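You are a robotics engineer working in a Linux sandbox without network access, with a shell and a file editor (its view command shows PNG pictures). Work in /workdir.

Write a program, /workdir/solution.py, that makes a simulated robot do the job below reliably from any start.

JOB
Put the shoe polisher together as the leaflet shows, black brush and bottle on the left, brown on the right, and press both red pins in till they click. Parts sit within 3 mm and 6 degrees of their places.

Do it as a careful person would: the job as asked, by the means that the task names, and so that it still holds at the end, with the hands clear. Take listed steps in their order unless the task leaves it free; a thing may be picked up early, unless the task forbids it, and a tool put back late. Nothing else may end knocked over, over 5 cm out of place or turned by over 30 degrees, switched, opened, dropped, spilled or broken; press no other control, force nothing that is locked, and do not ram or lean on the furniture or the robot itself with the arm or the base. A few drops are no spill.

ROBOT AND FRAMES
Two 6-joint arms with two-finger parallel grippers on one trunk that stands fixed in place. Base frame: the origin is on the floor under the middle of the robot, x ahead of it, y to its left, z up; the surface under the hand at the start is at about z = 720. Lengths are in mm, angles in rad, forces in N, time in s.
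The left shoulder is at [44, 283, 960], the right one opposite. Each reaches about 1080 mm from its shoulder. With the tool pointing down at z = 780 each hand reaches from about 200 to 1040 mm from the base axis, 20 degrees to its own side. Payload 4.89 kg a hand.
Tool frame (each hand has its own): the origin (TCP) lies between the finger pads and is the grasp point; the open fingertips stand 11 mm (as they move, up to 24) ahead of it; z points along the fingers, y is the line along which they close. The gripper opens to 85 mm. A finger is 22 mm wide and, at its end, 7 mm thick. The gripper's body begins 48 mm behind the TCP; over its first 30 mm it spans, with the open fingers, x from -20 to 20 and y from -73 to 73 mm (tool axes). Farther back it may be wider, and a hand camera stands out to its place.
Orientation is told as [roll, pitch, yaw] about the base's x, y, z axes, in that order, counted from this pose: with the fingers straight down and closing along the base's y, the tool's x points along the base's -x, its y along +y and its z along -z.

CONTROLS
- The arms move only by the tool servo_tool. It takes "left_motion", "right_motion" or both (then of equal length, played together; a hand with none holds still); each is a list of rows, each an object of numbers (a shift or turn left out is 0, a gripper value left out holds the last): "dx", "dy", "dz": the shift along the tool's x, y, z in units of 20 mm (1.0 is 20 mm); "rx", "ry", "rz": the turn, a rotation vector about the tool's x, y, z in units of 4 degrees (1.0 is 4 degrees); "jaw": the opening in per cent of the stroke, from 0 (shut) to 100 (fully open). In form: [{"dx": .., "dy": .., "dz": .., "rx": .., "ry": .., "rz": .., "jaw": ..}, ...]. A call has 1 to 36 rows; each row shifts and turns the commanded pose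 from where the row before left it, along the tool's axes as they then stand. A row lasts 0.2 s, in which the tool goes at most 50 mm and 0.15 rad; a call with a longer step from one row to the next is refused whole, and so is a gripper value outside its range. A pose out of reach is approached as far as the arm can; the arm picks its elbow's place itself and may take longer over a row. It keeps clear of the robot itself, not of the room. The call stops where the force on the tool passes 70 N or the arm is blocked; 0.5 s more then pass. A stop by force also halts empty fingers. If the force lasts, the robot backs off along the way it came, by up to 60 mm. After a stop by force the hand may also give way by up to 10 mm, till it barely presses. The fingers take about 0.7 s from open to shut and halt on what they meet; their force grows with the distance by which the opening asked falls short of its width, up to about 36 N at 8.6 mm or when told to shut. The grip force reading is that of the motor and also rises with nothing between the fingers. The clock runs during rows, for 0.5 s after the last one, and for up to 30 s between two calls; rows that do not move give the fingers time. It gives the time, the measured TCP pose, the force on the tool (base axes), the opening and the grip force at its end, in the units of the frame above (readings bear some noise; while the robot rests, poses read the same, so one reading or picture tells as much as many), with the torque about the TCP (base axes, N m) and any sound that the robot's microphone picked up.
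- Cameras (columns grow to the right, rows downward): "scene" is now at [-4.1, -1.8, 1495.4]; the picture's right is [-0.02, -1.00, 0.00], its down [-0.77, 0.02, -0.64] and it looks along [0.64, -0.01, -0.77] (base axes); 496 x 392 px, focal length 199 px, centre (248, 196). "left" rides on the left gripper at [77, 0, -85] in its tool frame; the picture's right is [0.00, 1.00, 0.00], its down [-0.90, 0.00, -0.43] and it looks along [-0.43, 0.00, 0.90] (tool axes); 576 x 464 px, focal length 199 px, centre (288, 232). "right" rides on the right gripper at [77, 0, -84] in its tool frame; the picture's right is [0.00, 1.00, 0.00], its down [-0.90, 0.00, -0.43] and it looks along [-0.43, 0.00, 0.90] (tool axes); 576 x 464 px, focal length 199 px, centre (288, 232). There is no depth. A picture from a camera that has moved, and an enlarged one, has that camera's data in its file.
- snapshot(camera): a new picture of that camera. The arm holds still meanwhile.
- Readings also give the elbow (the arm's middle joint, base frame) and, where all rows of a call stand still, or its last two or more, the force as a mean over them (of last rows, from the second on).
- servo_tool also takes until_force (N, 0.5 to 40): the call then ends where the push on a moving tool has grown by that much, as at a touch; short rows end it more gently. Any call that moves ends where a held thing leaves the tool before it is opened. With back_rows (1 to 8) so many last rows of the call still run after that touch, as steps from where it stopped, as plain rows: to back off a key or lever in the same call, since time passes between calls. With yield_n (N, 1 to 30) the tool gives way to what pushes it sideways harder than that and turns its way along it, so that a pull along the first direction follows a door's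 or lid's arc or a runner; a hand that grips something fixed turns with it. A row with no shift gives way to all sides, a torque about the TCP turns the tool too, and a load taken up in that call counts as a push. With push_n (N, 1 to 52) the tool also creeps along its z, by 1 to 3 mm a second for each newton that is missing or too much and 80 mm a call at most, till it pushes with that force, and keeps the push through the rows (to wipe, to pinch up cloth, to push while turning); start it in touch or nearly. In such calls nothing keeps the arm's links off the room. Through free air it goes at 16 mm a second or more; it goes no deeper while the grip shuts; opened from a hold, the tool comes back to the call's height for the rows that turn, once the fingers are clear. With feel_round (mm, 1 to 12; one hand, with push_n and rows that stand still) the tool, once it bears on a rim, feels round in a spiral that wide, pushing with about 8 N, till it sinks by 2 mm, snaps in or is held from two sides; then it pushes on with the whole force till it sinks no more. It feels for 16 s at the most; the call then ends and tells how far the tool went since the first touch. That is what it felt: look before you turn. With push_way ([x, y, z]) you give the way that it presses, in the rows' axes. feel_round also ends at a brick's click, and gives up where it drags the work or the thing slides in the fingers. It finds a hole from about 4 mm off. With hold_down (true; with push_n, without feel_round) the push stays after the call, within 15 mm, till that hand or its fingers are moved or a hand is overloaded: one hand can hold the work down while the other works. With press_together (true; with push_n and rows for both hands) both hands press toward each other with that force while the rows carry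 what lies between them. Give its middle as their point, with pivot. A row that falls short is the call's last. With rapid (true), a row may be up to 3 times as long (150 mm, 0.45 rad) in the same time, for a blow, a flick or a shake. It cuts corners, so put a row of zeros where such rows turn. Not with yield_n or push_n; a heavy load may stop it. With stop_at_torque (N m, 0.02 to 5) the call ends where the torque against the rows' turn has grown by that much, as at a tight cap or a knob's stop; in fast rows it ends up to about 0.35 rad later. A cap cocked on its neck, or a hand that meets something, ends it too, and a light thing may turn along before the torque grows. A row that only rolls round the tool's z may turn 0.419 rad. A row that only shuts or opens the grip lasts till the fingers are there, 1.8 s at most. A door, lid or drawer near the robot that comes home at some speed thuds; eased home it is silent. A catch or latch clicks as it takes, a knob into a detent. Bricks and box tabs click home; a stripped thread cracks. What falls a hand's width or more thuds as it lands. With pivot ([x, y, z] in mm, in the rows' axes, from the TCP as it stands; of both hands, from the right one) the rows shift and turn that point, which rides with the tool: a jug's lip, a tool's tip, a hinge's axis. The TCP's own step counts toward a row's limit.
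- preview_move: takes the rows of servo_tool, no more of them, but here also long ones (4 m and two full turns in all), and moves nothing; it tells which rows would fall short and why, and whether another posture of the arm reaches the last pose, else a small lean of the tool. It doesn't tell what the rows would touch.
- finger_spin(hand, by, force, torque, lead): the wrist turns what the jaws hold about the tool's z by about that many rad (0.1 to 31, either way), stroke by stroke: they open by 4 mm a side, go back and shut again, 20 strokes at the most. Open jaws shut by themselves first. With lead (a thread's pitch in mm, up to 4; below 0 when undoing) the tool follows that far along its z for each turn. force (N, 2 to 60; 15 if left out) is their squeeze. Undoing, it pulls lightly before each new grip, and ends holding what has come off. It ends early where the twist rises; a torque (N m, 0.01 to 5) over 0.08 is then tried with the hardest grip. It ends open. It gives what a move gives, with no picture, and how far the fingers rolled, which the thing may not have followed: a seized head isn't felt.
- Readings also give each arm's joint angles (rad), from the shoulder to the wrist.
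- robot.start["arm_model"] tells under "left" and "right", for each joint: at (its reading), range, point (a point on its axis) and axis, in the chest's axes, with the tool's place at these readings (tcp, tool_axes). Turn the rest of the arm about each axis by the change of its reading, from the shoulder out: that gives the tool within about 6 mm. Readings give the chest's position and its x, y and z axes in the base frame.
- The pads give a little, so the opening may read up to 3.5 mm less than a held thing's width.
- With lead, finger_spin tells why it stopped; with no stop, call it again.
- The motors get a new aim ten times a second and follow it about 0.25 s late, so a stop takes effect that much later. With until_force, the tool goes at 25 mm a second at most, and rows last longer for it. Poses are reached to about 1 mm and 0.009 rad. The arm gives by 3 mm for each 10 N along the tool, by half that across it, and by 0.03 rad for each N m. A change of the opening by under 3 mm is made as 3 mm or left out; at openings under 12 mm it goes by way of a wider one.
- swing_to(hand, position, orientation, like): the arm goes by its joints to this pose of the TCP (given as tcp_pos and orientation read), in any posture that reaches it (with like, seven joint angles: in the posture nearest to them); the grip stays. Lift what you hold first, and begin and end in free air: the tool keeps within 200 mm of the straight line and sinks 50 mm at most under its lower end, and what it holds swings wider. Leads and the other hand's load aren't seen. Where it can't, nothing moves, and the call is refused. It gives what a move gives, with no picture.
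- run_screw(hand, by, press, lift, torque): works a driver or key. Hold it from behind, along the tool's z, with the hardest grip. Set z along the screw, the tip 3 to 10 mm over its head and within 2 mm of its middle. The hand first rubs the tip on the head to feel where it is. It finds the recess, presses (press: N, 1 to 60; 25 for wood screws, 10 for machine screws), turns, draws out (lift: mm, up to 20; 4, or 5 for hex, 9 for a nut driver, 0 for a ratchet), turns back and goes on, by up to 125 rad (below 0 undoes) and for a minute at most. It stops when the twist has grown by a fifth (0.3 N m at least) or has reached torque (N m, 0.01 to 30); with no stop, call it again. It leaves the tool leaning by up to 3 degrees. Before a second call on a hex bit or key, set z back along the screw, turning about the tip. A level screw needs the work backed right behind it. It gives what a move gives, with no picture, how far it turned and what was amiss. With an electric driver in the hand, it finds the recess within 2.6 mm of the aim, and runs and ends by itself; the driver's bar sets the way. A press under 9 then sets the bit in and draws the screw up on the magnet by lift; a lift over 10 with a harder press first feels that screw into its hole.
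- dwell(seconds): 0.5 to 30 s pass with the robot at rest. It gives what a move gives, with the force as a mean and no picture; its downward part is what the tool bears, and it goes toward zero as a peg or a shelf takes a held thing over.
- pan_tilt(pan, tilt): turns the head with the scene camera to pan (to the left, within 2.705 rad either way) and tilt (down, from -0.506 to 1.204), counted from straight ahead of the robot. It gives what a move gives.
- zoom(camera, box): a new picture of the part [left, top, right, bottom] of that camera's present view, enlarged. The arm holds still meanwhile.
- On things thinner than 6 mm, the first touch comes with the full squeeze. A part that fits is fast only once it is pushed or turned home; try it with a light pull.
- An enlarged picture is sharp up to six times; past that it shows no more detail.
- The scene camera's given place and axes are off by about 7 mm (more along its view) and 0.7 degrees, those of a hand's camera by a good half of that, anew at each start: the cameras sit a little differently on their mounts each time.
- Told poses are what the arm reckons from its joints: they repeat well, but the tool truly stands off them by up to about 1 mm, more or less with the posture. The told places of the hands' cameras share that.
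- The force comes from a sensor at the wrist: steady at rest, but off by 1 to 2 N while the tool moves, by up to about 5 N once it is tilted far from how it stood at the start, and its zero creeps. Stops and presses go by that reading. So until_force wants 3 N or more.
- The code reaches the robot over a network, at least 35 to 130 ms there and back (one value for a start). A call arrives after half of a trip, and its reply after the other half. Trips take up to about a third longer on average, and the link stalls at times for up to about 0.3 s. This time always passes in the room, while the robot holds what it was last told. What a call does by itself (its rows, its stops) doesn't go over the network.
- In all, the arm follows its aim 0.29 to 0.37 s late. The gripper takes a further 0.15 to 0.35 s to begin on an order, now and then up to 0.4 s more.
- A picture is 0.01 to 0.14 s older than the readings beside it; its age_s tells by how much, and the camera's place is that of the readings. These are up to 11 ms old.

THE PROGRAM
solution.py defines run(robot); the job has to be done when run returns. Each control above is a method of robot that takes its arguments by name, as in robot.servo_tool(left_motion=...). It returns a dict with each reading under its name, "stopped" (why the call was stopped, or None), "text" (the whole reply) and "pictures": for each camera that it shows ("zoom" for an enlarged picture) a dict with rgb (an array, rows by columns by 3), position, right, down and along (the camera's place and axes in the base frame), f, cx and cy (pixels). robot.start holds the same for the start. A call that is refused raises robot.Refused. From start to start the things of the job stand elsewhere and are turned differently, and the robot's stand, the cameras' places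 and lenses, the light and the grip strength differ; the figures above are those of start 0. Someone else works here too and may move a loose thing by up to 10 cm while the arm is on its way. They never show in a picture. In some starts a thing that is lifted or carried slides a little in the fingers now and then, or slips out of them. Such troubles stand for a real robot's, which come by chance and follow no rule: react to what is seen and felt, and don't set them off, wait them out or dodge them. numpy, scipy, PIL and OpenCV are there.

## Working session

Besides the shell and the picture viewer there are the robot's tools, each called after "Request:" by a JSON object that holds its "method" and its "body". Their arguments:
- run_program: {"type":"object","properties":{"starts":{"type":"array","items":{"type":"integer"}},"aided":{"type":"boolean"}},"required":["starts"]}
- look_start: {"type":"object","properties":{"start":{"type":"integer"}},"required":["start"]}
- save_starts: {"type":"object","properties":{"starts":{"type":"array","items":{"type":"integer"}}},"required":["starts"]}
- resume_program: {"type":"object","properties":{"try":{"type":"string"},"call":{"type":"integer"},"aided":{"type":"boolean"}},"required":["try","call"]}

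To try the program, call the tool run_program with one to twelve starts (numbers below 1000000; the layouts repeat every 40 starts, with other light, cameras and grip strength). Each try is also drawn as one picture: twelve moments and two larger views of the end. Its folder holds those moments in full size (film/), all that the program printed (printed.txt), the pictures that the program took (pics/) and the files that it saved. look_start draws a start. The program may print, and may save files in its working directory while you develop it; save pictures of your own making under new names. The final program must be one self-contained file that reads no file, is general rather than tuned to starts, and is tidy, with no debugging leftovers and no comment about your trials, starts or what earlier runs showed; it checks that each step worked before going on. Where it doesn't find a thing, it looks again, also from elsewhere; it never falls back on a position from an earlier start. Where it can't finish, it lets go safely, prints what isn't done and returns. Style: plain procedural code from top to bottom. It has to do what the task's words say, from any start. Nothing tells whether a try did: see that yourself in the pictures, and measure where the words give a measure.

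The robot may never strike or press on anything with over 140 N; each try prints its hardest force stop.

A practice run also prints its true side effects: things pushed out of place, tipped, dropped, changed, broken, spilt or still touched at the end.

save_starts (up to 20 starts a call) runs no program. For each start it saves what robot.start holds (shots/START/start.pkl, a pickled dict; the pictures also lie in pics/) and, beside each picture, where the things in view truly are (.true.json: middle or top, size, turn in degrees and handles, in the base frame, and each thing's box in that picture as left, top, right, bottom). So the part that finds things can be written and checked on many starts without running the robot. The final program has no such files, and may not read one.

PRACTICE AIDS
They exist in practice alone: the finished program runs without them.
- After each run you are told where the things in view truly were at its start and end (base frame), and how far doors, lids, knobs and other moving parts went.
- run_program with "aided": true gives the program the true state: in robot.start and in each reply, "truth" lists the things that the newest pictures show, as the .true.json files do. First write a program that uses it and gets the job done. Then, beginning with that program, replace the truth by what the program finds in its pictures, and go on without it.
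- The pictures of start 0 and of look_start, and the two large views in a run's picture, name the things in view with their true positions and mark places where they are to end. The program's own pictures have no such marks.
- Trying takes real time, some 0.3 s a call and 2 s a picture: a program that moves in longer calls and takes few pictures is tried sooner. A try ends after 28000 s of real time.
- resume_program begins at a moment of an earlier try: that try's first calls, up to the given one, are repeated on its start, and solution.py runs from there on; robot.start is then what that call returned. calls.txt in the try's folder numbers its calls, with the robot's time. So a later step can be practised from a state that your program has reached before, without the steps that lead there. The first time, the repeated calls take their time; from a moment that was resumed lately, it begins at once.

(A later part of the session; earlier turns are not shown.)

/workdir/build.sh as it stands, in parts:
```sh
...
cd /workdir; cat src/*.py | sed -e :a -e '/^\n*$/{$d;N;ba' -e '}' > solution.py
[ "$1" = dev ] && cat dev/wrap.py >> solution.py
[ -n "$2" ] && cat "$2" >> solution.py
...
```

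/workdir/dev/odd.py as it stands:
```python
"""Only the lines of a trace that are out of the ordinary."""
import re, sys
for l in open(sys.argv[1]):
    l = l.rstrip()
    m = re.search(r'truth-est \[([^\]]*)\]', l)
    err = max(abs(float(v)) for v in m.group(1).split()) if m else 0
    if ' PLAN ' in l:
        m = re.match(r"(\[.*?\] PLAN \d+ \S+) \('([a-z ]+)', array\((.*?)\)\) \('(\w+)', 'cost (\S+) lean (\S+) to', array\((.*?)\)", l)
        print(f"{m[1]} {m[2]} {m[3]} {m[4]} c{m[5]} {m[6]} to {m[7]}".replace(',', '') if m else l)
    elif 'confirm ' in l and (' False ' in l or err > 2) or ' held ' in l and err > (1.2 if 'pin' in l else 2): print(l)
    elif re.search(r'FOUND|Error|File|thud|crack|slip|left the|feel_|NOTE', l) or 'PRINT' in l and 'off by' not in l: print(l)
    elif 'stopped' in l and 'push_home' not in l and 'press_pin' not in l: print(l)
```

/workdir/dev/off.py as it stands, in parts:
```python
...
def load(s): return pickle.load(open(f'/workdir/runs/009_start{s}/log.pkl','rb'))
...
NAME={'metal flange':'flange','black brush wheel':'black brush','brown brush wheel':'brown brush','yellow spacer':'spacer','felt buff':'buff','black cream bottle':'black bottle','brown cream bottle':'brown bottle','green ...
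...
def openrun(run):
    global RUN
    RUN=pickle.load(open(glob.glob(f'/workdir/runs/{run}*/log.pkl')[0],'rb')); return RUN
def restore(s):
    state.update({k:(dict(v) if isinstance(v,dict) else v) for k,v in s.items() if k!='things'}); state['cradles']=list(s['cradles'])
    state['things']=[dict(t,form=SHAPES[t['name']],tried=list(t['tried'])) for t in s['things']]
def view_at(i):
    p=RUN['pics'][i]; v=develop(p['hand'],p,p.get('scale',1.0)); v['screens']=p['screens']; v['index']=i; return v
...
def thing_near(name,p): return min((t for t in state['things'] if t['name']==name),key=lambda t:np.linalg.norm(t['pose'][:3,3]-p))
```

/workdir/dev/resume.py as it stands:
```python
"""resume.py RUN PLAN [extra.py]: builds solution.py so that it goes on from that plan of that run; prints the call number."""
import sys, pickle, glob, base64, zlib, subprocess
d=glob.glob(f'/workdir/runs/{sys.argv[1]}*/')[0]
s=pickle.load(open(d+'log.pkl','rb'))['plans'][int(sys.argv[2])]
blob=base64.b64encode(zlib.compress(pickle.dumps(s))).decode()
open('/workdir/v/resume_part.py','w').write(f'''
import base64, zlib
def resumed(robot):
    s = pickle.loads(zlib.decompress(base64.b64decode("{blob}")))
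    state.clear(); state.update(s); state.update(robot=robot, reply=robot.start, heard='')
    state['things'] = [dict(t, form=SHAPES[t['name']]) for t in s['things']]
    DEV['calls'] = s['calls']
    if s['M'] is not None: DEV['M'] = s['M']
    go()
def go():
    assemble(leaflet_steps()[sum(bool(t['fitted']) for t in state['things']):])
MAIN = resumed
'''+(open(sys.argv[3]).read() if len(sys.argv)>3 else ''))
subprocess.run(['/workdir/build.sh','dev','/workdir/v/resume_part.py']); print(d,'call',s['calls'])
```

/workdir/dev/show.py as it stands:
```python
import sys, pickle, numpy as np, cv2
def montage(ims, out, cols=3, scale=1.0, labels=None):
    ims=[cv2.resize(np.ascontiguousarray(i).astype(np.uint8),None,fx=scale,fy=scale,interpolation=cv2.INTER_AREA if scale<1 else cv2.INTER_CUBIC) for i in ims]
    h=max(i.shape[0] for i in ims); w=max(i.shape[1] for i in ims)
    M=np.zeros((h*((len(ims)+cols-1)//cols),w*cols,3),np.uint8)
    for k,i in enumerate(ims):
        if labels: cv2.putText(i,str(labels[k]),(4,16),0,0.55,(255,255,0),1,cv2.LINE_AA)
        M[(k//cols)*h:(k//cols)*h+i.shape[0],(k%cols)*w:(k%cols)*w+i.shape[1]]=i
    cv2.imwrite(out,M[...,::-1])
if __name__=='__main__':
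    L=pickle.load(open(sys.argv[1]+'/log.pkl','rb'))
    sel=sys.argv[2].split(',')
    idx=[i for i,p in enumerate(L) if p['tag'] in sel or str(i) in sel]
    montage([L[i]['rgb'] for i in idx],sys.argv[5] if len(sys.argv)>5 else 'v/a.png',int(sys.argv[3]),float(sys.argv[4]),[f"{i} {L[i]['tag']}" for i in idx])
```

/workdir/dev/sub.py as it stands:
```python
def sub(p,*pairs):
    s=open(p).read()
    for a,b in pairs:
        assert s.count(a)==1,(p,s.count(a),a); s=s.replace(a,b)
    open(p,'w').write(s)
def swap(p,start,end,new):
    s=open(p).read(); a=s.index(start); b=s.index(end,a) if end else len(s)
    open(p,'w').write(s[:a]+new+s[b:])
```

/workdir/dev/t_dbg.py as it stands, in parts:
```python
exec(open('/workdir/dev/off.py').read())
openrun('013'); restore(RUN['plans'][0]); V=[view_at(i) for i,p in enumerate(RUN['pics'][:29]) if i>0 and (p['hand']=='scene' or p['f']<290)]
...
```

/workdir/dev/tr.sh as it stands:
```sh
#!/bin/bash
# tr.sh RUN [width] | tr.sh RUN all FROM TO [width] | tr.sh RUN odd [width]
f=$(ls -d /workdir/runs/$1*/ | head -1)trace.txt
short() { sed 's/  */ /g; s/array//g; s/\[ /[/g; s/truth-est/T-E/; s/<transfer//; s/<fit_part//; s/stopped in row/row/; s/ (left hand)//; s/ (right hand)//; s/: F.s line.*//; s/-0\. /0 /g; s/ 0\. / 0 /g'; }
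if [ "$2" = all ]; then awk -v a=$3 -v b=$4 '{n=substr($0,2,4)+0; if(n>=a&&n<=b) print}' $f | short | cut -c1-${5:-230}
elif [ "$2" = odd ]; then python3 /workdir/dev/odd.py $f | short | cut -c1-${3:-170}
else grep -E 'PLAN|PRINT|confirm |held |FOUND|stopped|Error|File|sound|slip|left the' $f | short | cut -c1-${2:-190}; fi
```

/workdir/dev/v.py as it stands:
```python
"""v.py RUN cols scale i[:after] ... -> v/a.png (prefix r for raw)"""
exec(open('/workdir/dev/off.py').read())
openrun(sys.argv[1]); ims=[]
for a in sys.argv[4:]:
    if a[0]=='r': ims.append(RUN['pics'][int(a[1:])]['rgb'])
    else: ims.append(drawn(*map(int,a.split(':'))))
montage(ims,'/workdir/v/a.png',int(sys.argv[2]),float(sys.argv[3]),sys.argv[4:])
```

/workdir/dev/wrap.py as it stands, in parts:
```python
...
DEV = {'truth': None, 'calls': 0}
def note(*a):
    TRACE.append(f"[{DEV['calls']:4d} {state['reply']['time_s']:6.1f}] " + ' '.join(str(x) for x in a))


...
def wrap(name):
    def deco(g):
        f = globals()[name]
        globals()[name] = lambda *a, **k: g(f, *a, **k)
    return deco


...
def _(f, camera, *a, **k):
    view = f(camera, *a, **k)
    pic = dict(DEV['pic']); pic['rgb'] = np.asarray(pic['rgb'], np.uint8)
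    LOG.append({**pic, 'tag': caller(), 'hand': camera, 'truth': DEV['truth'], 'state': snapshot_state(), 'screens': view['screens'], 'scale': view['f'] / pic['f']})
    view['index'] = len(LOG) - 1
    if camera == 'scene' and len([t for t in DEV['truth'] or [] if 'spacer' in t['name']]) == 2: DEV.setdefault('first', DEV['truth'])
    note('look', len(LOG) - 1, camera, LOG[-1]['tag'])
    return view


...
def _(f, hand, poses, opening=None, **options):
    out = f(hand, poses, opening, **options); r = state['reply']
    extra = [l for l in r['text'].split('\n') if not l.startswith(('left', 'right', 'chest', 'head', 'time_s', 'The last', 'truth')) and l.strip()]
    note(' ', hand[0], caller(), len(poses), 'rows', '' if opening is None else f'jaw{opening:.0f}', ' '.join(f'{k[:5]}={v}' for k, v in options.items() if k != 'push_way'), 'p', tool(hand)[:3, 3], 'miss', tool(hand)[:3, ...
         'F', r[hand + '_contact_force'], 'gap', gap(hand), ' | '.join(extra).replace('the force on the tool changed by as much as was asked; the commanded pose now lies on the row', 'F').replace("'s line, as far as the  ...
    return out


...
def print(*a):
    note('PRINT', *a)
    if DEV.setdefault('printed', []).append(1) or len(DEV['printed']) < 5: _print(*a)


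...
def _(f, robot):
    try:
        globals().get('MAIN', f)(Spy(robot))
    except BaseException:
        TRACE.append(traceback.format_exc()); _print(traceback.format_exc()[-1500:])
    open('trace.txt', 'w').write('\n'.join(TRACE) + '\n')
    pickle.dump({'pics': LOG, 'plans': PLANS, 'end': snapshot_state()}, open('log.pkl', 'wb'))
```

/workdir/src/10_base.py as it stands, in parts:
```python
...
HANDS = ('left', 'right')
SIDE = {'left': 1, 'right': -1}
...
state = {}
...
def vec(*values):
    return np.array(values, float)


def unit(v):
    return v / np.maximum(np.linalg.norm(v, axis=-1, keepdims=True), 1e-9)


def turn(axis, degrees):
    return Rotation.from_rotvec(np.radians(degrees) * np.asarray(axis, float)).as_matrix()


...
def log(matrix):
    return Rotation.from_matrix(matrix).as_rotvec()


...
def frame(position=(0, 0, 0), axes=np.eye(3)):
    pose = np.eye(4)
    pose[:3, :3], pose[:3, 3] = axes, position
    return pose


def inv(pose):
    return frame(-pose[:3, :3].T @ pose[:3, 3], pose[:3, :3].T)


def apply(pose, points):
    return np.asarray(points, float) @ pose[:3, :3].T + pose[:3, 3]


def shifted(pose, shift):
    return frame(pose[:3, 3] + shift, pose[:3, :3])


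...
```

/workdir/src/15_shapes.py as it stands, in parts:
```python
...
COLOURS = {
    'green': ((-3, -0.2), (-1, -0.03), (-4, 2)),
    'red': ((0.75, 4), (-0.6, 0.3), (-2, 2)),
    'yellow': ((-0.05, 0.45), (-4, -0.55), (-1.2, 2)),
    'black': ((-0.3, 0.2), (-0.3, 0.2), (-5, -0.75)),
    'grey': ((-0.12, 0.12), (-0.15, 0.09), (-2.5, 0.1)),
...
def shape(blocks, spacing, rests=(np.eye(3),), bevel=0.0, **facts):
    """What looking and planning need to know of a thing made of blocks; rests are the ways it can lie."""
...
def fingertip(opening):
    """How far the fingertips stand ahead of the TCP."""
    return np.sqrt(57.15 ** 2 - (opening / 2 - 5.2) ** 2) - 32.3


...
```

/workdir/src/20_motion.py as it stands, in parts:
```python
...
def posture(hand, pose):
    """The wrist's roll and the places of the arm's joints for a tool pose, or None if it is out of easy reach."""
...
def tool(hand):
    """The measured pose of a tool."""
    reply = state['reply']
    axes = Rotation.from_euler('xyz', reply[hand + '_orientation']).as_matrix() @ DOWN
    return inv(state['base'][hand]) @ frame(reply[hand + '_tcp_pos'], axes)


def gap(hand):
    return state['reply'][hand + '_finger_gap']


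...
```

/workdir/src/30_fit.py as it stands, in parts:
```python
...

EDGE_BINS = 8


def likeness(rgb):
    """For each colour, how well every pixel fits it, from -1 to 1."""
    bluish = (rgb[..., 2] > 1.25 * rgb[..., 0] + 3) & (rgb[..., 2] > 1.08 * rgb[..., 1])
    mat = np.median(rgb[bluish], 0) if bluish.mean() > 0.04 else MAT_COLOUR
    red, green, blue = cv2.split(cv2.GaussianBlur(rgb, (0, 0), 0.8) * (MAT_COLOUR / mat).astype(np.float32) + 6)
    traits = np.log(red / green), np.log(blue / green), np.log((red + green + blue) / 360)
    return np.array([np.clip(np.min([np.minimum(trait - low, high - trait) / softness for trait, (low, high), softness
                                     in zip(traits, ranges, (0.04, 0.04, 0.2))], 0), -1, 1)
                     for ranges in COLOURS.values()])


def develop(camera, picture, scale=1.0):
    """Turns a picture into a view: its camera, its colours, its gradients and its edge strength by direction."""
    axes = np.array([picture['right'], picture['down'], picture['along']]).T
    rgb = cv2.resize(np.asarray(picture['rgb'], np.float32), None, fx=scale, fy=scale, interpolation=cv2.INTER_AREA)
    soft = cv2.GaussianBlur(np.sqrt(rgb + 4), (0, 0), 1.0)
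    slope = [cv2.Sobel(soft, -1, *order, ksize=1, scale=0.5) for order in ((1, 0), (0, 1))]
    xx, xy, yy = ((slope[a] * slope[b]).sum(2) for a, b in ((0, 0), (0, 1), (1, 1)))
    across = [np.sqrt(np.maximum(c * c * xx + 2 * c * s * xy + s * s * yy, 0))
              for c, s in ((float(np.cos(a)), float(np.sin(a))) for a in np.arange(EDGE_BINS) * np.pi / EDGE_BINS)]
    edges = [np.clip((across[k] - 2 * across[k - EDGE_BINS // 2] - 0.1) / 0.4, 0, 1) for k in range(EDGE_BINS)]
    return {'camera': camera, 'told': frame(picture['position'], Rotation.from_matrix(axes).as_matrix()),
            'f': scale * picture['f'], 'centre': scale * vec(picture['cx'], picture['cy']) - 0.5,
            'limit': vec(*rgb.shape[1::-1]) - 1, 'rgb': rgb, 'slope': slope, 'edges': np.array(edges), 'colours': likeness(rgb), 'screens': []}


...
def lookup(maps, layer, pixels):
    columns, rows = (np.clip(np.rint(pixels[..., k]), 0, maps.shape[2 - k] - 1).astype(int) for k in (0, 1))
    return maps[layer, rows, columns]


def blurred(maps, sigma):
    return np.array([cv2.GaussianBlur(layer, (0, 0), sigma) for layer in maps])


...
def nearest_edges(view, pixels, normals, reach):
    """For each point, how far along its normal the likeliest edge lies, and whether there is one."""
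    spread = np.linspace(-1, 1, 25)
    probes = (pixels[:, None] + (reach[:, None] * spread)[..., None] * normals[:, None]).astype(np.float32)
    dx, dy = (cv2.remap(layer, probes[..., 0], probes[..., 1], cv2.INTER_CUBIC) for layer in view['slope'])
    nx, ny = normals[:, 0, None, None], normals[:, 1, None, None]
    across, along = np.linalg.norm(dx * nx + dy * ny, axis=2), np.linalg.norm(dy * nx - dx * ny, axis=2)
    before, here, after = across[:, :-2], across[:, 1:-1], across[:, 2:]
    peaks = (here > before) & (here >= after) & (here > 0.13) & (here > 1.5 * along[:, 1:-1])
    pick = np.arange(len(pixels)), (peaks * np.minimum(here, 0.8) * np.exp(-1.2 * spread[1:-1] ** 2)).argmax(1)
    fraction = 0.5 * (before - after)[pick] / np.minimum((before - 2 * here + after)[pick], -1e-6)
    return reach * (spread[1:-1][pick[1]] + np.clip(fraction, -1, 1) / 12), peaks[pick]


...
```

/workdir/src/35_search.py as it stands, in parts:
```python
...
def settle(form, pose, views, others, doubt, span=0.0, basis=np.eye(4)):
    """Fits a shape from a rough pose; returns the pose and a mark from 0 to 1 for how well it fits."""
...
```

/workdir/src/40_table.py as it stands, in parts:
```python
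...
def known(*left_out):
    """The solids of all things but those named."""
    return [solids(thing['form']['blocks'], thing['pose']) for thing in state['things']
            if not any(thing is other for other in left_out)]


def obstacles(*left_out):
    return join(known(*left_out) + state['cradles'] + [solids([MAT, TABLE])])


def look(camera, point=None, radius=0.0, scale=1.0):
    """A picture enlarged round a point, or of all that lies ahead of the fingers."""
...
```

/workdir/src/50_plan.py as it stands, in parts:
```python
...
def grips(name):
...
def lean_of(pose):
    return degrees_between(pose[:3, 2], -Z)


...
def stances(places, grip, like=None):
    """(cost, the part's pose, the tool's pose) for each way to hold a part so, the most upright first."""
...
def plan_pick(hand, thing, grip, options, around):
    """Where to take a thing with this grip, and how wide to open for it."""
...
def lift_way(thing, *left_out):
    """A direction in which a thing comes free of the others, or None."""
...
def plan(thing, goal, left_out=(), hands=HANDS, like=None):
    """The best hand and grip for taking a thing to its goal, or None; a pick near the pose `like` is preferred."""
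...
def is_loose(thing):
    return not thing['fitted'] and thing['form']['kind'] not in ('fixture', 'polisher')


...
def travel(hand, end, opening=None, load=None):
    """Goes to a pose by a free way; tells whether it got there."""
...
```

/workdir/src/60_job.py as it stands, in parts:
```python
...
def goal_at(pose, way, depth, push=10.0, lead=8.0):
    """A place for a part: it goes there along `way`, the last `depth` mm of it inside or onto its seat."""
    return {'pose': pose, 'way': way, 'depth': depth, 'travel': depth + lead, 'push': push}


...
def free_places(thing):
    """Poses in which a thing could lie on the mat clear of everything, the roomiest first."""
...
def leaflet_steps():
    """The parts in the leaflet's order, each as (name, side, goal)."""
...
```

```bash
cd /workdir && export OMP_NUM_THREADS=1; ls runs/016_start0/pics | head -8; ls runs/016_start0/pics | wc -l; du -sh runs; df -h /workdir | tail -1; dev/tr.sh 016_start0 all 312 322 330; python3 dev/v.py 016_start0 3 0.75 91:92 97:98 98:99 67:68 68:69 r68
```

```text
000_left.json
000_left.png
000_right.json
000_right.png
000_scene.json
000_scene.png
005_scene.json
005_scene.png
258
1.2G	runs
/dev/vda        252G  2.7G   79G   4% /
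[312 724.2] look 97 right close_look<measure_held<bring_home
[312 724.2] held pin change [0.7 0.2 -0.4] [-0.1 3.1 0 ] (T-E [1.5 0.4 -1.1] tilt 90)
[313 730.8] r travel<bring_home 25 rows p [-10.3 -185.4 114. ] miss [0.2 -0.5 0.8] F [1.4, 0.8, 0.7] gap 13.7 
[314 730.8] look 98 right close_look<measure_held<bring_home
[314 730.8] held pin change [0.5 0 -0.7] [0 0.7 0 ] (T-E [2.3 1.7 0.2] tilt 4)
[315 732.8] r bring_home 2 rows p [-9.2 -184.3 113.3] miss [0.7 -0.1 0.8] F [1.5, 0.7, 0.5] gap 13.7 
[316 735.1] r push_home<bring_home 10 rows until=6 p [-9. -184.6 105.5] miss [0.7 -0.4 12.8] F [1.3, 0.5, 0.7] gap 13.7 row 7
[317 740.8] r bring_home 2 rows push_=6 feel_=4 p [-8.3 -182.9 97.7] miss [1.4 1.4 -7.8] F [2.1, 0.4, 2.5] gap 13.7 the right tool went since the first touch: [0.9, 1.7, -7.9] | row 2: it sank and bears again, or is held from two sides; the commanded pose is now the measured one
[318 742.4] r push_home<bring_home 3 rows until=6 p [-8.1 -183.3 97.5] miss [0.2 -0.4 5.8] F [1.8, -0.1, 1.3] gap 13.7 row 3
[319 744.3] r set_jaw<let_go 3 rows jaw21 p [-8.1 -183.3 97.5] miss [0.2 -0.4 0 ] F [1.6, 0.7, 0.2] gap 21.1 
[320 745.9] r let_go 3 rows p [-16.3 -196.2 109.7] miss [0. -0.2 -0.4] F [1.4, 0.7, 0.6] gap 21.1 
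[321 747.5] r let_go 3 rows p [-30.6 -219.1 131.6] miss [0 0 -0.6] F [1.8, 1.0, 0.9] gap 21.1 
[322 751.3] r travel<press_pin 14 rows jaw0 p [0.5 -166.7 157. ] miss [0.5 -0.2 -0.4] F [0.6, 0.3, -0.6] gap 0.0 
```

View /workdir/v/a.png

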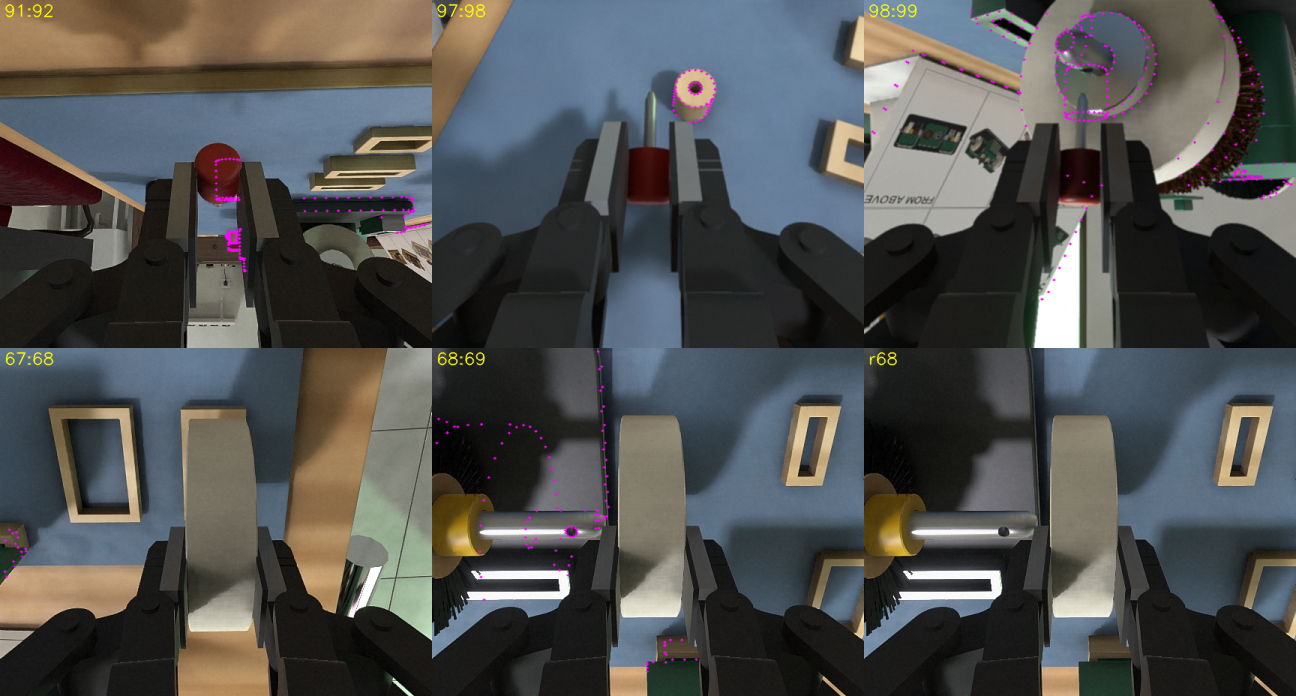

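```bash
cd /workdir && export OMP_NUM_THREADS=1; cat > v/e.py <<'EOF'
exec(open('/workdir/dev/sub.py').read())
sub('src/30_fit.py',
("""    return np.array([np.clip(np.min([np.minimum(trait - low, high - trait) / softness for trait, (low, high), softness
                                     in zip(traits, ranges, (0.04, 0.04, 0.2))], 0), -1, 1)
                     for ranges in COLOURS.values()])
""","""    return np.array([np.clip(np.min([np.minimum(trait - low, high - trait) / softness for trait, (low, high), softness
                                     in zip(traits, ranges, (0.04, 0.04, 0.2))], 0), -1, 1)
                     for ranges in COLOURS.values()], np.float16)
"""),
("""            'limit': vec(*rgb.shape[1::-1]) - 1, 'rgb': rgb, 'slope': slope, 'edges': np.array(edges), 'colours': likeness(rgb), 'screens': []}""",
"""            'limit': vec(*rgb.shape[1::-1]) - 1, 'slope': [(SLOPE_UNIT * layer).astype(np.int16) for layer in slope],
            'edges': np.array(edges, np.float16), 'colours': likeness(rgb), 'screens': []}"""),
("EDGE_BINS = 8\n","EDGE_BINS = 8\nSLOPE_UNIT = 4000\n"),
("    return maps[layer, rows, columns]\n","    return maps[layer, rows, columns].astype(np.float32)\n"),
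("cv2.GaussianBlur(layer, (0, 0), sigma) for layer in maps","cv2.GaussianBlur(layer.astype(np.float32), (0, 0), sigma) for layer in maps"),
("cv2.INTER_CUBIC) for layer in view['slope'])","cv2.INTER_CUBIC) / SLOPE_UNIT for layer in view['slope'])"),
)
sub('dev/wrap.py',
("    pic = dict(DEV['pic']); pic['rgb'] = np.asarray(pic['rgb'], np.uint8)\n","    pic = dict(DEV['pic']); pic['rgb'] = cv2.imencode('.png', np.asarray(pic['rgb'], np.uint8))[1]\n    with open('pics.bin', 'ab') as file: pic['at'] = file.tell(); pic['n'] = file.write(pic.pop('rgb').tobytes())\n"),
("tool(hand)[:3, 3] - poses[-1][:3, 3],","poses and tool(hand)[:3, 3] - poses[-1][:3, 3],"),
("    open('trace.txt', 'w')","    import resource; note('NOTE memory', resource.getrusage(0).ru_maxrss // 1024, 'MB cpu', round(_time.process_time()))\n    open('trace.txt', 'w')"))
sub('dev/off.py',
("""    RUN=pickle.load(open(glob.glob(f'/workdir/runs/{run}*/log.pkl')[0],'rb')); return RUN
""","""    f=glob.glob(f'/workdir/runs/{run}*/log.pkl')[0]; RUN=pickle.load(open(f,'rb'))
    if RUN['pics'] and 'at' in RUN['pics'][0]:
        raw=np.fromfile(f.replace('log.pkl','pics.bin'),np.uint8)
        class Lazy(dict):
            def __missing__(p,k):
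                if k!='rgb': raise KeyError(k)
                return cv2.imdecode(raw[p['at']:p['at']+p['n']],cv2.IMREAD_COLOR)
        RUN['pics']=[Lazy(p) for p in RUN['pics']]
    return RUN
_develop=develop
def develop(camera,picture,scale=1.0):
    v=_develop(camera,picture,scale); v['rgb']=cv2.resize(np.asarray(picture['rgb']),None,fx=scale,fy=scale,interpolation=cv2.INTER_AREA); return v
"""))
sub('dev/resume.py',
("s=pickle.load(open(d+'log.pkl','rb'))['plans'][int(sys.argv[2])]\n","L=pickle.load(open(d+'log.pkl','rb'))\ns=L['pics'][int(sys.argv[2][1:])]['state'] if sys.argv[2][0]=='p' else L['plans'][int(sys.argv[2])]\n"))
EOF
python3 v/e.py
cat > v/x1.py <<'EOF'

def go():
    spot = apply(tool(WHO), (0, 0, 30))
    for r in (60, 130): look('scene', spot, r)
    other = HANDS[1 - HANDS.index(WHO)]
    s = SIDE[WHO]
    for eye in ((-230, s * 90, 170), (-120, s * 20, 260)):
        ray = unit(spot - vec(*eye))
        right = unit(np.cross(ray, Z)) * -1
        cam = turn(right, 10) @ np.c_[right, np.cross(ray, right), ray]
        for flip in (1, -1):
            pose = frame(eye, cam * (flip, flip, 1)) @ inv(state['seat'][other])
            note('NOTE', eye, flip, lean_of(pose), bool(posture(other, pose)))
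            if posture(other, pose) and lean_of(pose) < 75:
                travel(other, pose); look(other, spot, 60); break
WHO = 'right'
EOF
python3 dev/resume.py 016_start0 p98 v/x1.py
```

```text
1739 solution.py
/workdir/runs/016_start0/ call 314
```

Request:
{"method": "resume_program", "body": {"try": "016_start0", "call": 314, "aided": true}}

```text
start 0: the program ran to its end; ended at 740 s after 6 calls; force stops 0; side effects: polisher pin1 is still touched; picture: runs/017_start0/film.png
truly, at the start (base frame, mm): metal flange middle [585.0, 220.0, 747.0], turned 0.0 degrees; black brush wheel middle [695.0, 265.0, 772.0], turned 0.0 degrees; yellow spacer middle [585.0, 320.0, 742.0], turned 180.0 degrees; felt buff middle [695.0, 332.0, 771.0], turned 0.0 degrees; metal flange middle [585.0, 270.0, 747.0], turned 0.0 degrees; green splash guard middle [719.0, 173.0, 789.0], turned -90.0 degrees; black cream bottle middle [459.0, 200.0, 766.0], turned 112.0 degrees; metal flange middle [585.0, -360.0, 747.0], turned 0.0 degrees; brown brush wheel middle [695.0, -406.0, 772.0], turned 0.0 degrees; yellow spacer middle [585.0, -460.0, 742.0], turned 180.0 degrees; felt buff middle [695.0, -472.0, 771.0], turned 0.0 degrees; metal flange middle [585.0, -410.0, 747.0], turned 0.0 degrees; green splash guard middle [703.0, -315.0, 736.0], turned 10.0 degrees; brown cream bottle middle [534.0, -320.0, 766.0], turned -96.0 degrees; red locking pin middle [502.0, 380.0, 731.0], turned -177.0 degrees; red locking pin middle [497.0, -440.0, 736.0], turned 18.0 degrees
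truly, at the end (base frame, mm): metal flange middle [600.0, 8.0, 795.0], turned 0.0 degrees; black brush wheel middle [600.0, 27.0, 795.0], turned 180.0 degrees; yellow spacer middle [600.0, 50.0, 795.0], turned 0.0 degrees; felt buff middle [600.0, 69.0, 795.0], turned 0.0 degrees; metal flange middle [600.0, 84.0, 795.0], turned 0.0 degrees; green splash guard middle [720.0, 173.0, 789.0], turned -90.0 degrees; black cream bottle middle [459.0, 200.0, 766.0], turned 112.0 degrees; metal flange middle [600.0, -148.0, 795.0], turned 180.0 degrees; brown brush wheel middle [600.0, -167.0, 795.0], turned 180.0 degrees; yellow spacer middle [600.0, -190.0, 795.0], turned 180.0 degrees; felt buff middle [600.0, -209.0, 795.0], turned 180.0 degrees; metal flange middle [600.0, -224.0, 795.0], turned 180.0 degrees; green splash guard middle [703.0, -315.0, 736.0], turned 10.0 degrees; brown cream bottle middle [534.0, -320.0, 766.0], turned -96.0 degrees; red locking pin middle [600.0, 97.0, 799.0], turned -46.0 degrees; red locking pin middle [602.0, -236.0, 826.0], turned -134.0 degrees
```

```bash
cd /workdir && export OMP_NUM_THREADS=1; cat runs/017_start0/trace.txt | cut -c1-200; python3 dev/v.py 017_start0 2 1.0 0 r0 2 3
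```

```text
[ 315  731.2] look 0 scene go<resumed<_run_code
[ 316  731.2] look 1 scene go<resumed<_run_code
[ 316  731.2] NOTE (-230, -90, 170) 1 37.2378791274082 True
[ 317  737.5]   l travel<go<resumed 26 rows   p [-124.6 -125.8  150.7] miss [-1.7 -0.4  2.2] F [0.3, 0.0, -0.8] gap 40.2 
[ 318  737.5] look 2 left go<resumed<_run_code
[ 318  737.5] NOTE (-120, -20, 260) 1 13.389022916432339 True
[ 319  740.1]   l travel<go<resumed 8 rows   p [-60.4 -92.8 195.3] miss [-0.5  0.1  0.6] F [0.4, 0.0, -0.7] gap 40.2 
[ 320  740.1] look 3 left go<resumed<_run_code
[ 320  740.1] NOTE memory 156 MB cpu 1
```

View /workdir/v/a.png

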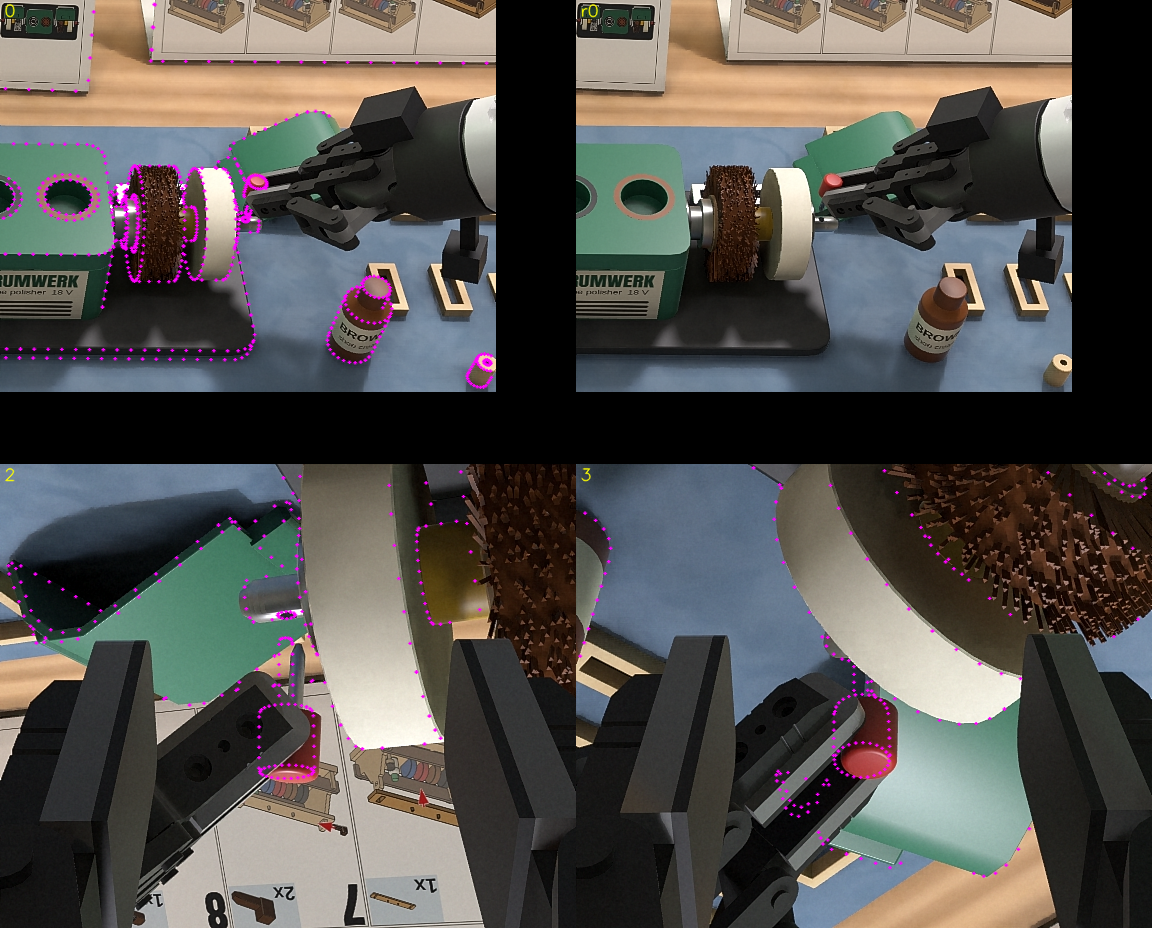

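```bash
cd /workdir && export OMP_NUM_THREADS=1; cat > dev/t_held.py <<'EOF'
exec(open('/workdir/dev/off.py').read())
np.set_printoptions(precision=1)
for run in sys.argv[1:]:
    openrun(run); M=RUN['end']['M']
    for i,p in enumerate(RUN['pics']):
        if 'measure_held' not in p['tag'] or 'measure_held' in RUN['pics'][i-1]['tag']: continue
        restore(p['state']); hand=p['hand']; now=tool(hand)
        thing=min(state['things'],key=lambda t:np.linalg.norm(t['pose'][:3,3]-apply(now,Z*30))+99*(not is_loose(t)))
        form=thing['form']; v=view_at(i)
        def err(pose):
            c=apply(pose,-10*Z*(thing['name']=='pin'))
            t=min((vec(*t['centre'])-M for t in p['truth'] if NAME.get(t['name'])==thing['name']),key=lambda t:np.linalg.norm(t-c))
            return (t-c)@now[:3,:3]
        pads=inv(thing['pose'])@now@frame(Z*(fingertip(gap(hand))-6))
        out=f"{run[-2:]} {i:3d} {hand[0]} {thing['name']:12s} prior {err(thing['pose'])}"
        for d in ((2,.2,2,.3,6,.3),(1.5,1.2,1.5,2,5,2),(.7,1.2,.7,2,3,2)):
            pose,mark=settle(form,thing['pose'],[v],known(thing),d,0,pads); out+=f" | {err(pose)} {mark:.2f}"
        print(out.replace('  ',' '))
EOF
timeout 500 python3 dev/t_held.py 016_start0 016_start1 016_start7
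```

```text
t0 31 l flange    prior [-0.5 -0.2 0.1] | [-0.1 -0.3 0.2] 0.84 | [-0.1 -0.4 0.2] 0.85 | [-0.2 -0.4 0.2] 0.85
t0 37 r flange    prior [-0. -1.2 0.5] | [-1.1 -1.  2.1] 0.70 | [0.3 0.3 0.2] 0.86 | [0.1 0.3 0.4] 0.85
t0 43 l black brush prior [-0.5 0. -0.4] | [ 1.4 -0. -1.2] 0.56 | [ 0.2 0.1 -0.8] 0.62 | [ 0.1 0.1 -0.6] 0.59
t0 49 r brown brush prior [ 0.1 -0. -0.4] | [ 2.2 -0. -2.1] 0.74 | [ 0.7 -0.8 -1. ] 0.81 | [ 0.5 -0.8 -0.6] 0.79
t0 55 l spacer    prior [ 0.1 0.4 -0.5] | [ 0.3 0.2 -0.4] 0.86 | [ 0.3 0.1 -0.4] 0.86 | [ 0.3 0.1 -0.4] 0.87
t0 61 r spacer    prior [-0.3 -0.9 -0. ] | [-0.6 -0.6 0.9] 0.71 | [0.1 0.5 0.2] 0.91 | [0.1 0.5 0.2] 0.91
t0 67 l buff     prior [-0.1 -0.7 -1.2] | [-0.5 -0.8 -0.1] 0.93 | [-0.5 -0.7 -0.2] 0.93 | [-0.3 -0.8 -0.6] 0.93
t0 73 r buff     prior [ 0. -0.  0.6] | [-0.5 0.1 1.1] 0.88 | [-0.5 0.  1. ] 0.90 | [-0.4 0.  0.9] 0.90
t0 79 l flange    prior [-0.2 0.4 0.5] | [-0.1 0.3 0.5] 0.79 | [-0.  0.2 0.5] 0.77 | [-0.1 0.2 0.5] 0.77
t0 85 r flange    prior [-0. -1.2 2.5] | [-2.2 -0.9 2.6] 0.54 | [-0.8 0.2 0.8] 0.79 | [-0.9 0.2 1. ] 0.79
t0 91 l pin     prior [0.5 0.2 0.1] | [0.2 0.2 0.3] 0.78 | [0.1 0.1 0.3] 0.78 | [ 0.3 -0.  0.1] 0.77
t0 97 r pin     prior [ 0.2 1.7 -0.1] | [-0.9 1.5 0.7] 0.66 | [ 0.  0.3 -0.4] 0.83 | [-0.1 0.3 -0.3] 0.84
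t0 103 l black bottle prior [-0.4 0.4 1.6] | [-0.5 0.2 1.4] 0.69 | [-0.6 0.1 1.4] 0.68 | [-0.6 0.1 1.4] 0.68
t0 109 r brown bottle prior [ 0.2 -0.5 0.5] | [-0.2 -0.1 1.2] 0.74 | [0. 0.4 0.9] 0.79 | [0.2 0.4 0.7] 0.78
t0 115 l guard    prior [-0.2 -0. -0.9] | [ 0.7 -0.3 -0.2] 0.89 | [ 1. -0.6 -0.8] 0.89 | [ 1. -0.6 -0.7] 0.89
t0 121 r guard    prior [-0.5 -1.7 0.5] | [ 4.7 -1.7 1.4] 0.70 | [2.3 0.4 1.1] 0.76 | [1.4 0.2 0.8] 0.76
t1 31 l flange    prior [0.1 0.4 0.5] | [ 0.5 0.4 -0. ] 0.86 | [0.3 0.4 0.2] 0.86 | [0.1 0.4 0.5] 0.87
t1 37 r flange    prior [-0.3 -0.8 0.2] | [-0.2 -0.5 0.4] 0.74 | [0. 0.4 0.2] 0.89 | [-0.1 0.4 0.3] 0.89
t1 43 l black brush prior [ 0.2 0.1 -0.1] | [ 1.3 0.1 -1.3] 0.71 | [ 0.9 0.2 -0.9] 0.67 | [ 0.6 0.4 -0.3] 0.65
t1 49 r brown brush prior [-0.1 0.4 -0.5] | [ 0.3 0.4 -1.2] 0.71 | [ 0.4 0.5 -1. ] 0.78 | [ 0.1 0.5 -0.7] 0.77
t1 55 l spacer    prior [0.2 0.5 0.6] | [0.6 0.4 0.5] 0.89 | [0.5 0.3 0.6] 0.89 | [0.5 0.3 0.6] 0.90
t1 61 r spacer    prior [-0.5 -0.7 -0.1] | [-0.1 -0.4 0. ] 0.77 | [-0.3 0.7 0.3] 0.91 | [-0.2 0.7 0.2] 0.90
t1 67 l buff     prior [0.4 0.4 0.6] | [0.1 0.3 0.7] 0.95 | [0.1 0. 0.7] 0.96 | [0.1 0. 0.6] 0.96
t1 73 r buff     prior [-0.1 -0.1 -0.3] | [-0.5 -0.4 1. ] 0.80 | [-0.4 -0.4 0.3] 0.85 | [-0.2 -0.5 -0. ] 0.88
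t1 79 l flange    prior [0.2 0.2 0.5] | [0.3 0.2 0.3] 0.74 | [0.3 0.2 0.3] 0.74 | [0.2 0.2 0.4] 0.74
t1 85 r flange    prior [-0.4 -1. -0.8] | [ 0.6 -0.8 -0.8] 0.55 | [0. 0.6 0.2] 0.82 | [ 0.1 0.6 -0. ] 0.82
t1 91 l pin     prior [ 0.4 0.2 -1. ] | [ 0.4 0.2 -0.3] 0.76 | [ 0.4 0.5 -0.2] 0.81 | [ 0.7 0.5 -0.6] 0.81
t1 97 r brown bottle prior [ 0.2 -0.1 0.6] | [-0.1 0.  0.1] 0.75 | [-0.3 0.1 0.4] 0.77 | [-0.3 0.1 0.3] 0.77
t1 101 r pin     prior [ 0.2 -1.7 -1. ] | [ 0.5 -1.6 -0.3] 0.63 | [ 0.2 -1. -0.2] 0.66 | [ 0.5 -1. -0.7] 0.67
t7 31 l flange    prior [-0.1 -0.7 -0.1] | [-0.3 -0.5 0.1] 0.84 | [ 0. -0.2 -0.3] 0.87 | [-0.1 -0.2 -0.1] 0.86
t7 37 r flange    prior [-0.3 0.9 -0.2] | [-0.3 0.7 0. ] 0.71 | [ 0.2 -0.3 -0.5] 0.87 | [-0. -0.3 -0.3] 0.86
t7 43 l black brush prior [ 1.6 -0.2 -0.5] | [ 1.9 -0.2 -1.9] 0.77 | [ 1.6 0.1 -1.5] 0.74 | [ 1.2 -0.6 -0.9] 0.74
t7 49 r brown brush prior [ 0.1 0.3 -0.6] | [0.4 0.3 0.2] 0.77 | [ 0.1 -0.1 -0. ] 0.74 | [ 0.3 -0.2 -0.4] 0.75
t7 55 l spacer    prior [ 0.2 -0.6 -0.4] | [ 0.2 -0.4 -0.4] 0.88 | [ 0.3 -0.3 -0.5] 0.90 | [ 0.2 -0.3 -0.4] 0.90
t7 61 r spacer    prior [-0.4 1.2 -0.4] | [-1.1 0.9 0.6] 0.83 | [-0.2 0.1 -0.6] 0.92 | [-0.3 0.1 -0.4] 0.90
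t7 67 l buff     prior [ 0.4 -0.6 0.7] | [ 0.3 -0.6 0.8] 0.94 | [ 0.3 -0.6 0.7] 0.93 | [ 0.3 -0.6 0.7] 0.93
t7 73 r buff     prior [ 0.1 -0.1 0.3] | [-0.1 -0.3 1.1] 0.94 | [-0. -0.4 1.1] 0.95 | [ 0.1 -0.4 0.9] 0.95
t7 79 r flange    prior [-0.1 1.1 -0.3] | [-0.5 0.7 0.1] 0.78 | [-0.  0.2 -0.3] 0.82 | [-0.  0.2 -0.3] 0.82
```

```bash
cd /workdir && export OMP_NUM_THREADS=1; cat > v/t.py <<'EOF'
exec(open('/workdir/dev/off.py').read())
np.set_printoptions(precision=0)
for run,k in (('016_start7',8),('016_start4',6)):
    openrun(run); restore(RUN['plans'][k]); print(run)
    for t in state['things']:
        if not t['fitted']: print('  ',t['name'],t['pose'][:3,3],t['pose'][:3,2]*100, lift_way(t) if is_loose(t) else '')
EOF
python3 v/t.py; python3 dev/v.py 016_start4 3 0.75 0:29 2:29 12:29 14:29 26:29 27:29
```

```text
016_start7
   polisher [0. 0. 0.] [  0.   0. 100.] 
   leaflet [338. 113. 128.] [-86.   4.  50.] 
   leaflet [ 340. -345.  123.] [-87.   3.  50.] 
   guard [154.  79.   3.] [-67.  56.  50.] [0. 0. 1.]
   guard [  96. -254.   11.] [ 37. -74.  57.] [0. 0. 1.]
   black bottle [-184.  269.   38.] [ -0.  -0. 100.] [0. 0. 1.]
   brown bottle [-122. -212.   38.] [  0.   0. 100.] [0. 0. 1.]
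   bowl [  70. -575.   15.] [ -0.  -1. 100.] 
   nail brush [ -85. -578.   11.] [  1.   1. 100.] 
   pin [-156.  398.    7.] [-67.  74.  -1.] [0. 0. 1.]
   pin [-123. -392.    6.] [ 80. -60.  -2.] [0. 0. 1.]
   flange [-15. 340.  18.] [  -0. -100.    0.] None
   flange [ -15. -341.   18.] [ -1. 100.  -4.] [0. 0. 1.]
   post [-95. 340.  11.] [  0.  -2. 100.] 
   post [  1. 340.   9.] [  3.  -2. 100.] 
   stand [145. 243.   8.] [  3.   0. 100.] 
016_start4
   polisher [0. 0. 0.] [  0.   0. 100.] 
   leaflet [324. 125. 124.] [-87.   3.  50.] 
   leaflet [ 339. -345.  127.] [-87.   0.  49.] 
   guard [-140.   90.    7.] [ -0. -91.  42.] [0. 0. 1.]
   guard [  44. -235.   32.] [-93. -32. -16.] [0. 0. 1.]
   buff [ 95. 402.  42.] [ -0. 100.   1.] [0. 0. 1.]
   buff [  95. -402.   42.] [  0. 100.  -0.] [0. 0. 1.]
   brown brush [  94. -335.   45.] [  4. 100.  -1.] [0. 0. 1.]
   black bottle [-152.  207.   38.] [  0.  -0. 100.] [0. 0. 1.]
   brown bottle [-155. -270.   38.] [ -0.   0. 100.] [0. 0. 1.]
   nail brush [ -86. -579.    9.] [  2.   0. 100.] 
   spacer [-15. 391.  13.] [   0. -100.   -3.] [0. 0. 1.]
   spacer [ -15. -391.   12.] [  -2. -100.    4.] [0. 0. 1.]
   pin [-180.  319.    7.] [98. 17. -2.] [0. 0. 1.]
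   pin [-169. -391.    6.] [  0. 100.  -0.] [0. 0. 1.]
   flange [-15. 341.  18.] [ -1. 100.   4.] [0. 0. 1.]
   flange [ -15. -341.   18.] [  1. 100.  -4.] [0. 0. 1.]
   post [-95. 340.  11.] [  0.  -2. 100.] 
   post [ -95. -340.   10.] [  0.   1. 100.] 
   stand [145. 243.   8.] [  2.   1. 100.] 
```

View /workdir/v/a.png

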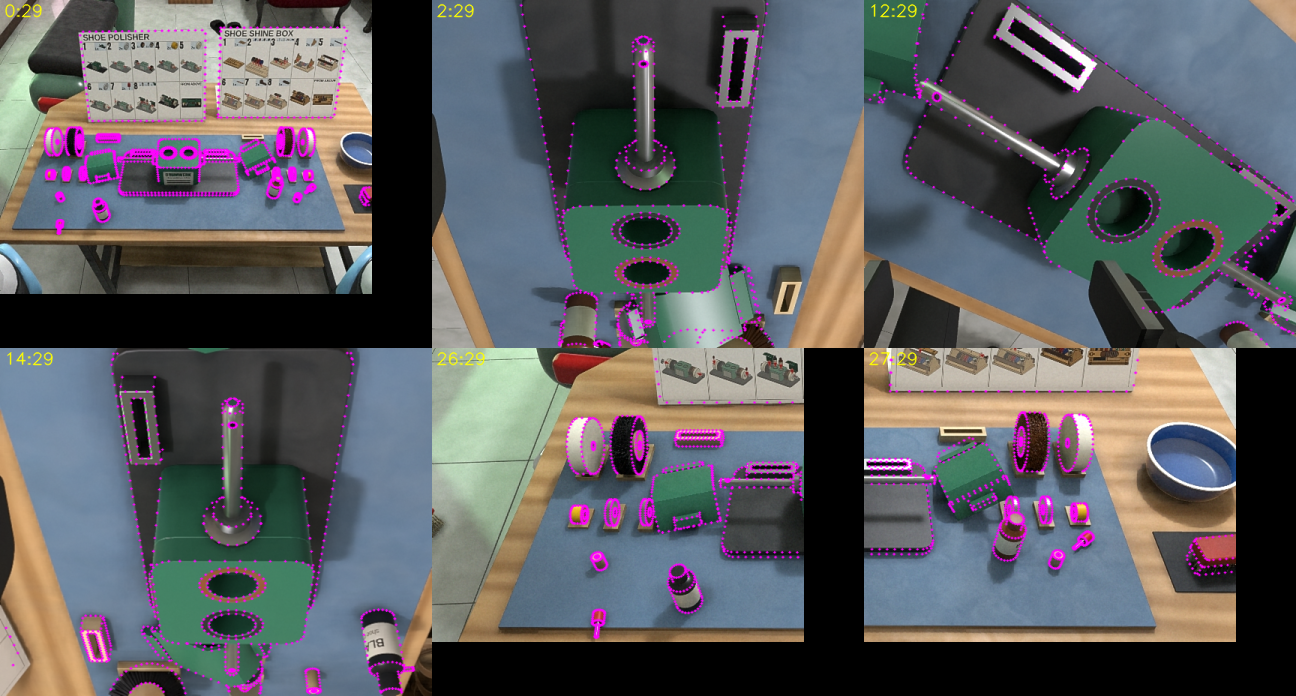

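```bash
cd /workdir && export OMP_NUM_THREADS=1; cat > v/t.py <<'EOF'
exec(open('/workdir/dev/off.py').read())
np.set_printoptions(precision=0)
openrun('016_start4'); restore(RUN['plans'][6])
steps=leaflet_steps(); g=thing_near('guard',vec(44,-235,0)); b=thing_near('brown brush',vec(0,0,0))
print('freed',bool(plan(b,steps[3][2],[g])))
j=plan(g, goal_at(shifted(g['pose'], 150 * Z), -Z, 0)); print('pick',j and (j['cost'],lean_of(j['pick'])))
around=obstacles(g)
for gr in grips('guard'):
    st=stances([g['pose']],gr)
    if st:
        p=plan_pick('right',g,gr,st,around)
        if p: print(inv(gr['pose'])[:3,3],gr['width'],round(lean_of(p['pick'])),round(p['cost'],1))
print(g['pose']*100)
print(len(free_places(g)))
EOF
timeout 300 python3 v/t.py | tail -30; ls runs/016_start4/film
```

```text
freed True
pick None
[[    28.     22.    -93.   4408.]
 [   -37.    -87.    -32. -23518.]
 [   -89.     43.    -16.   3170.]
 [     0.      0.      0.    100.]]
12
00_0s.png
01_17s.png
02_35s.png
03_56s.png
04_94s.png
05_145s.png
06_174s.png
07_210s.png
08_249s.png
09_293s.png
10_329s.png
11_375s.png
```

```bash
cd /workdir && export OMP_NUM_THREADS=1; python3 dev/v.py 016_start4 3 0.75 35 36 37 19:29 17:29 21:29
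```

```text
(no output)
```

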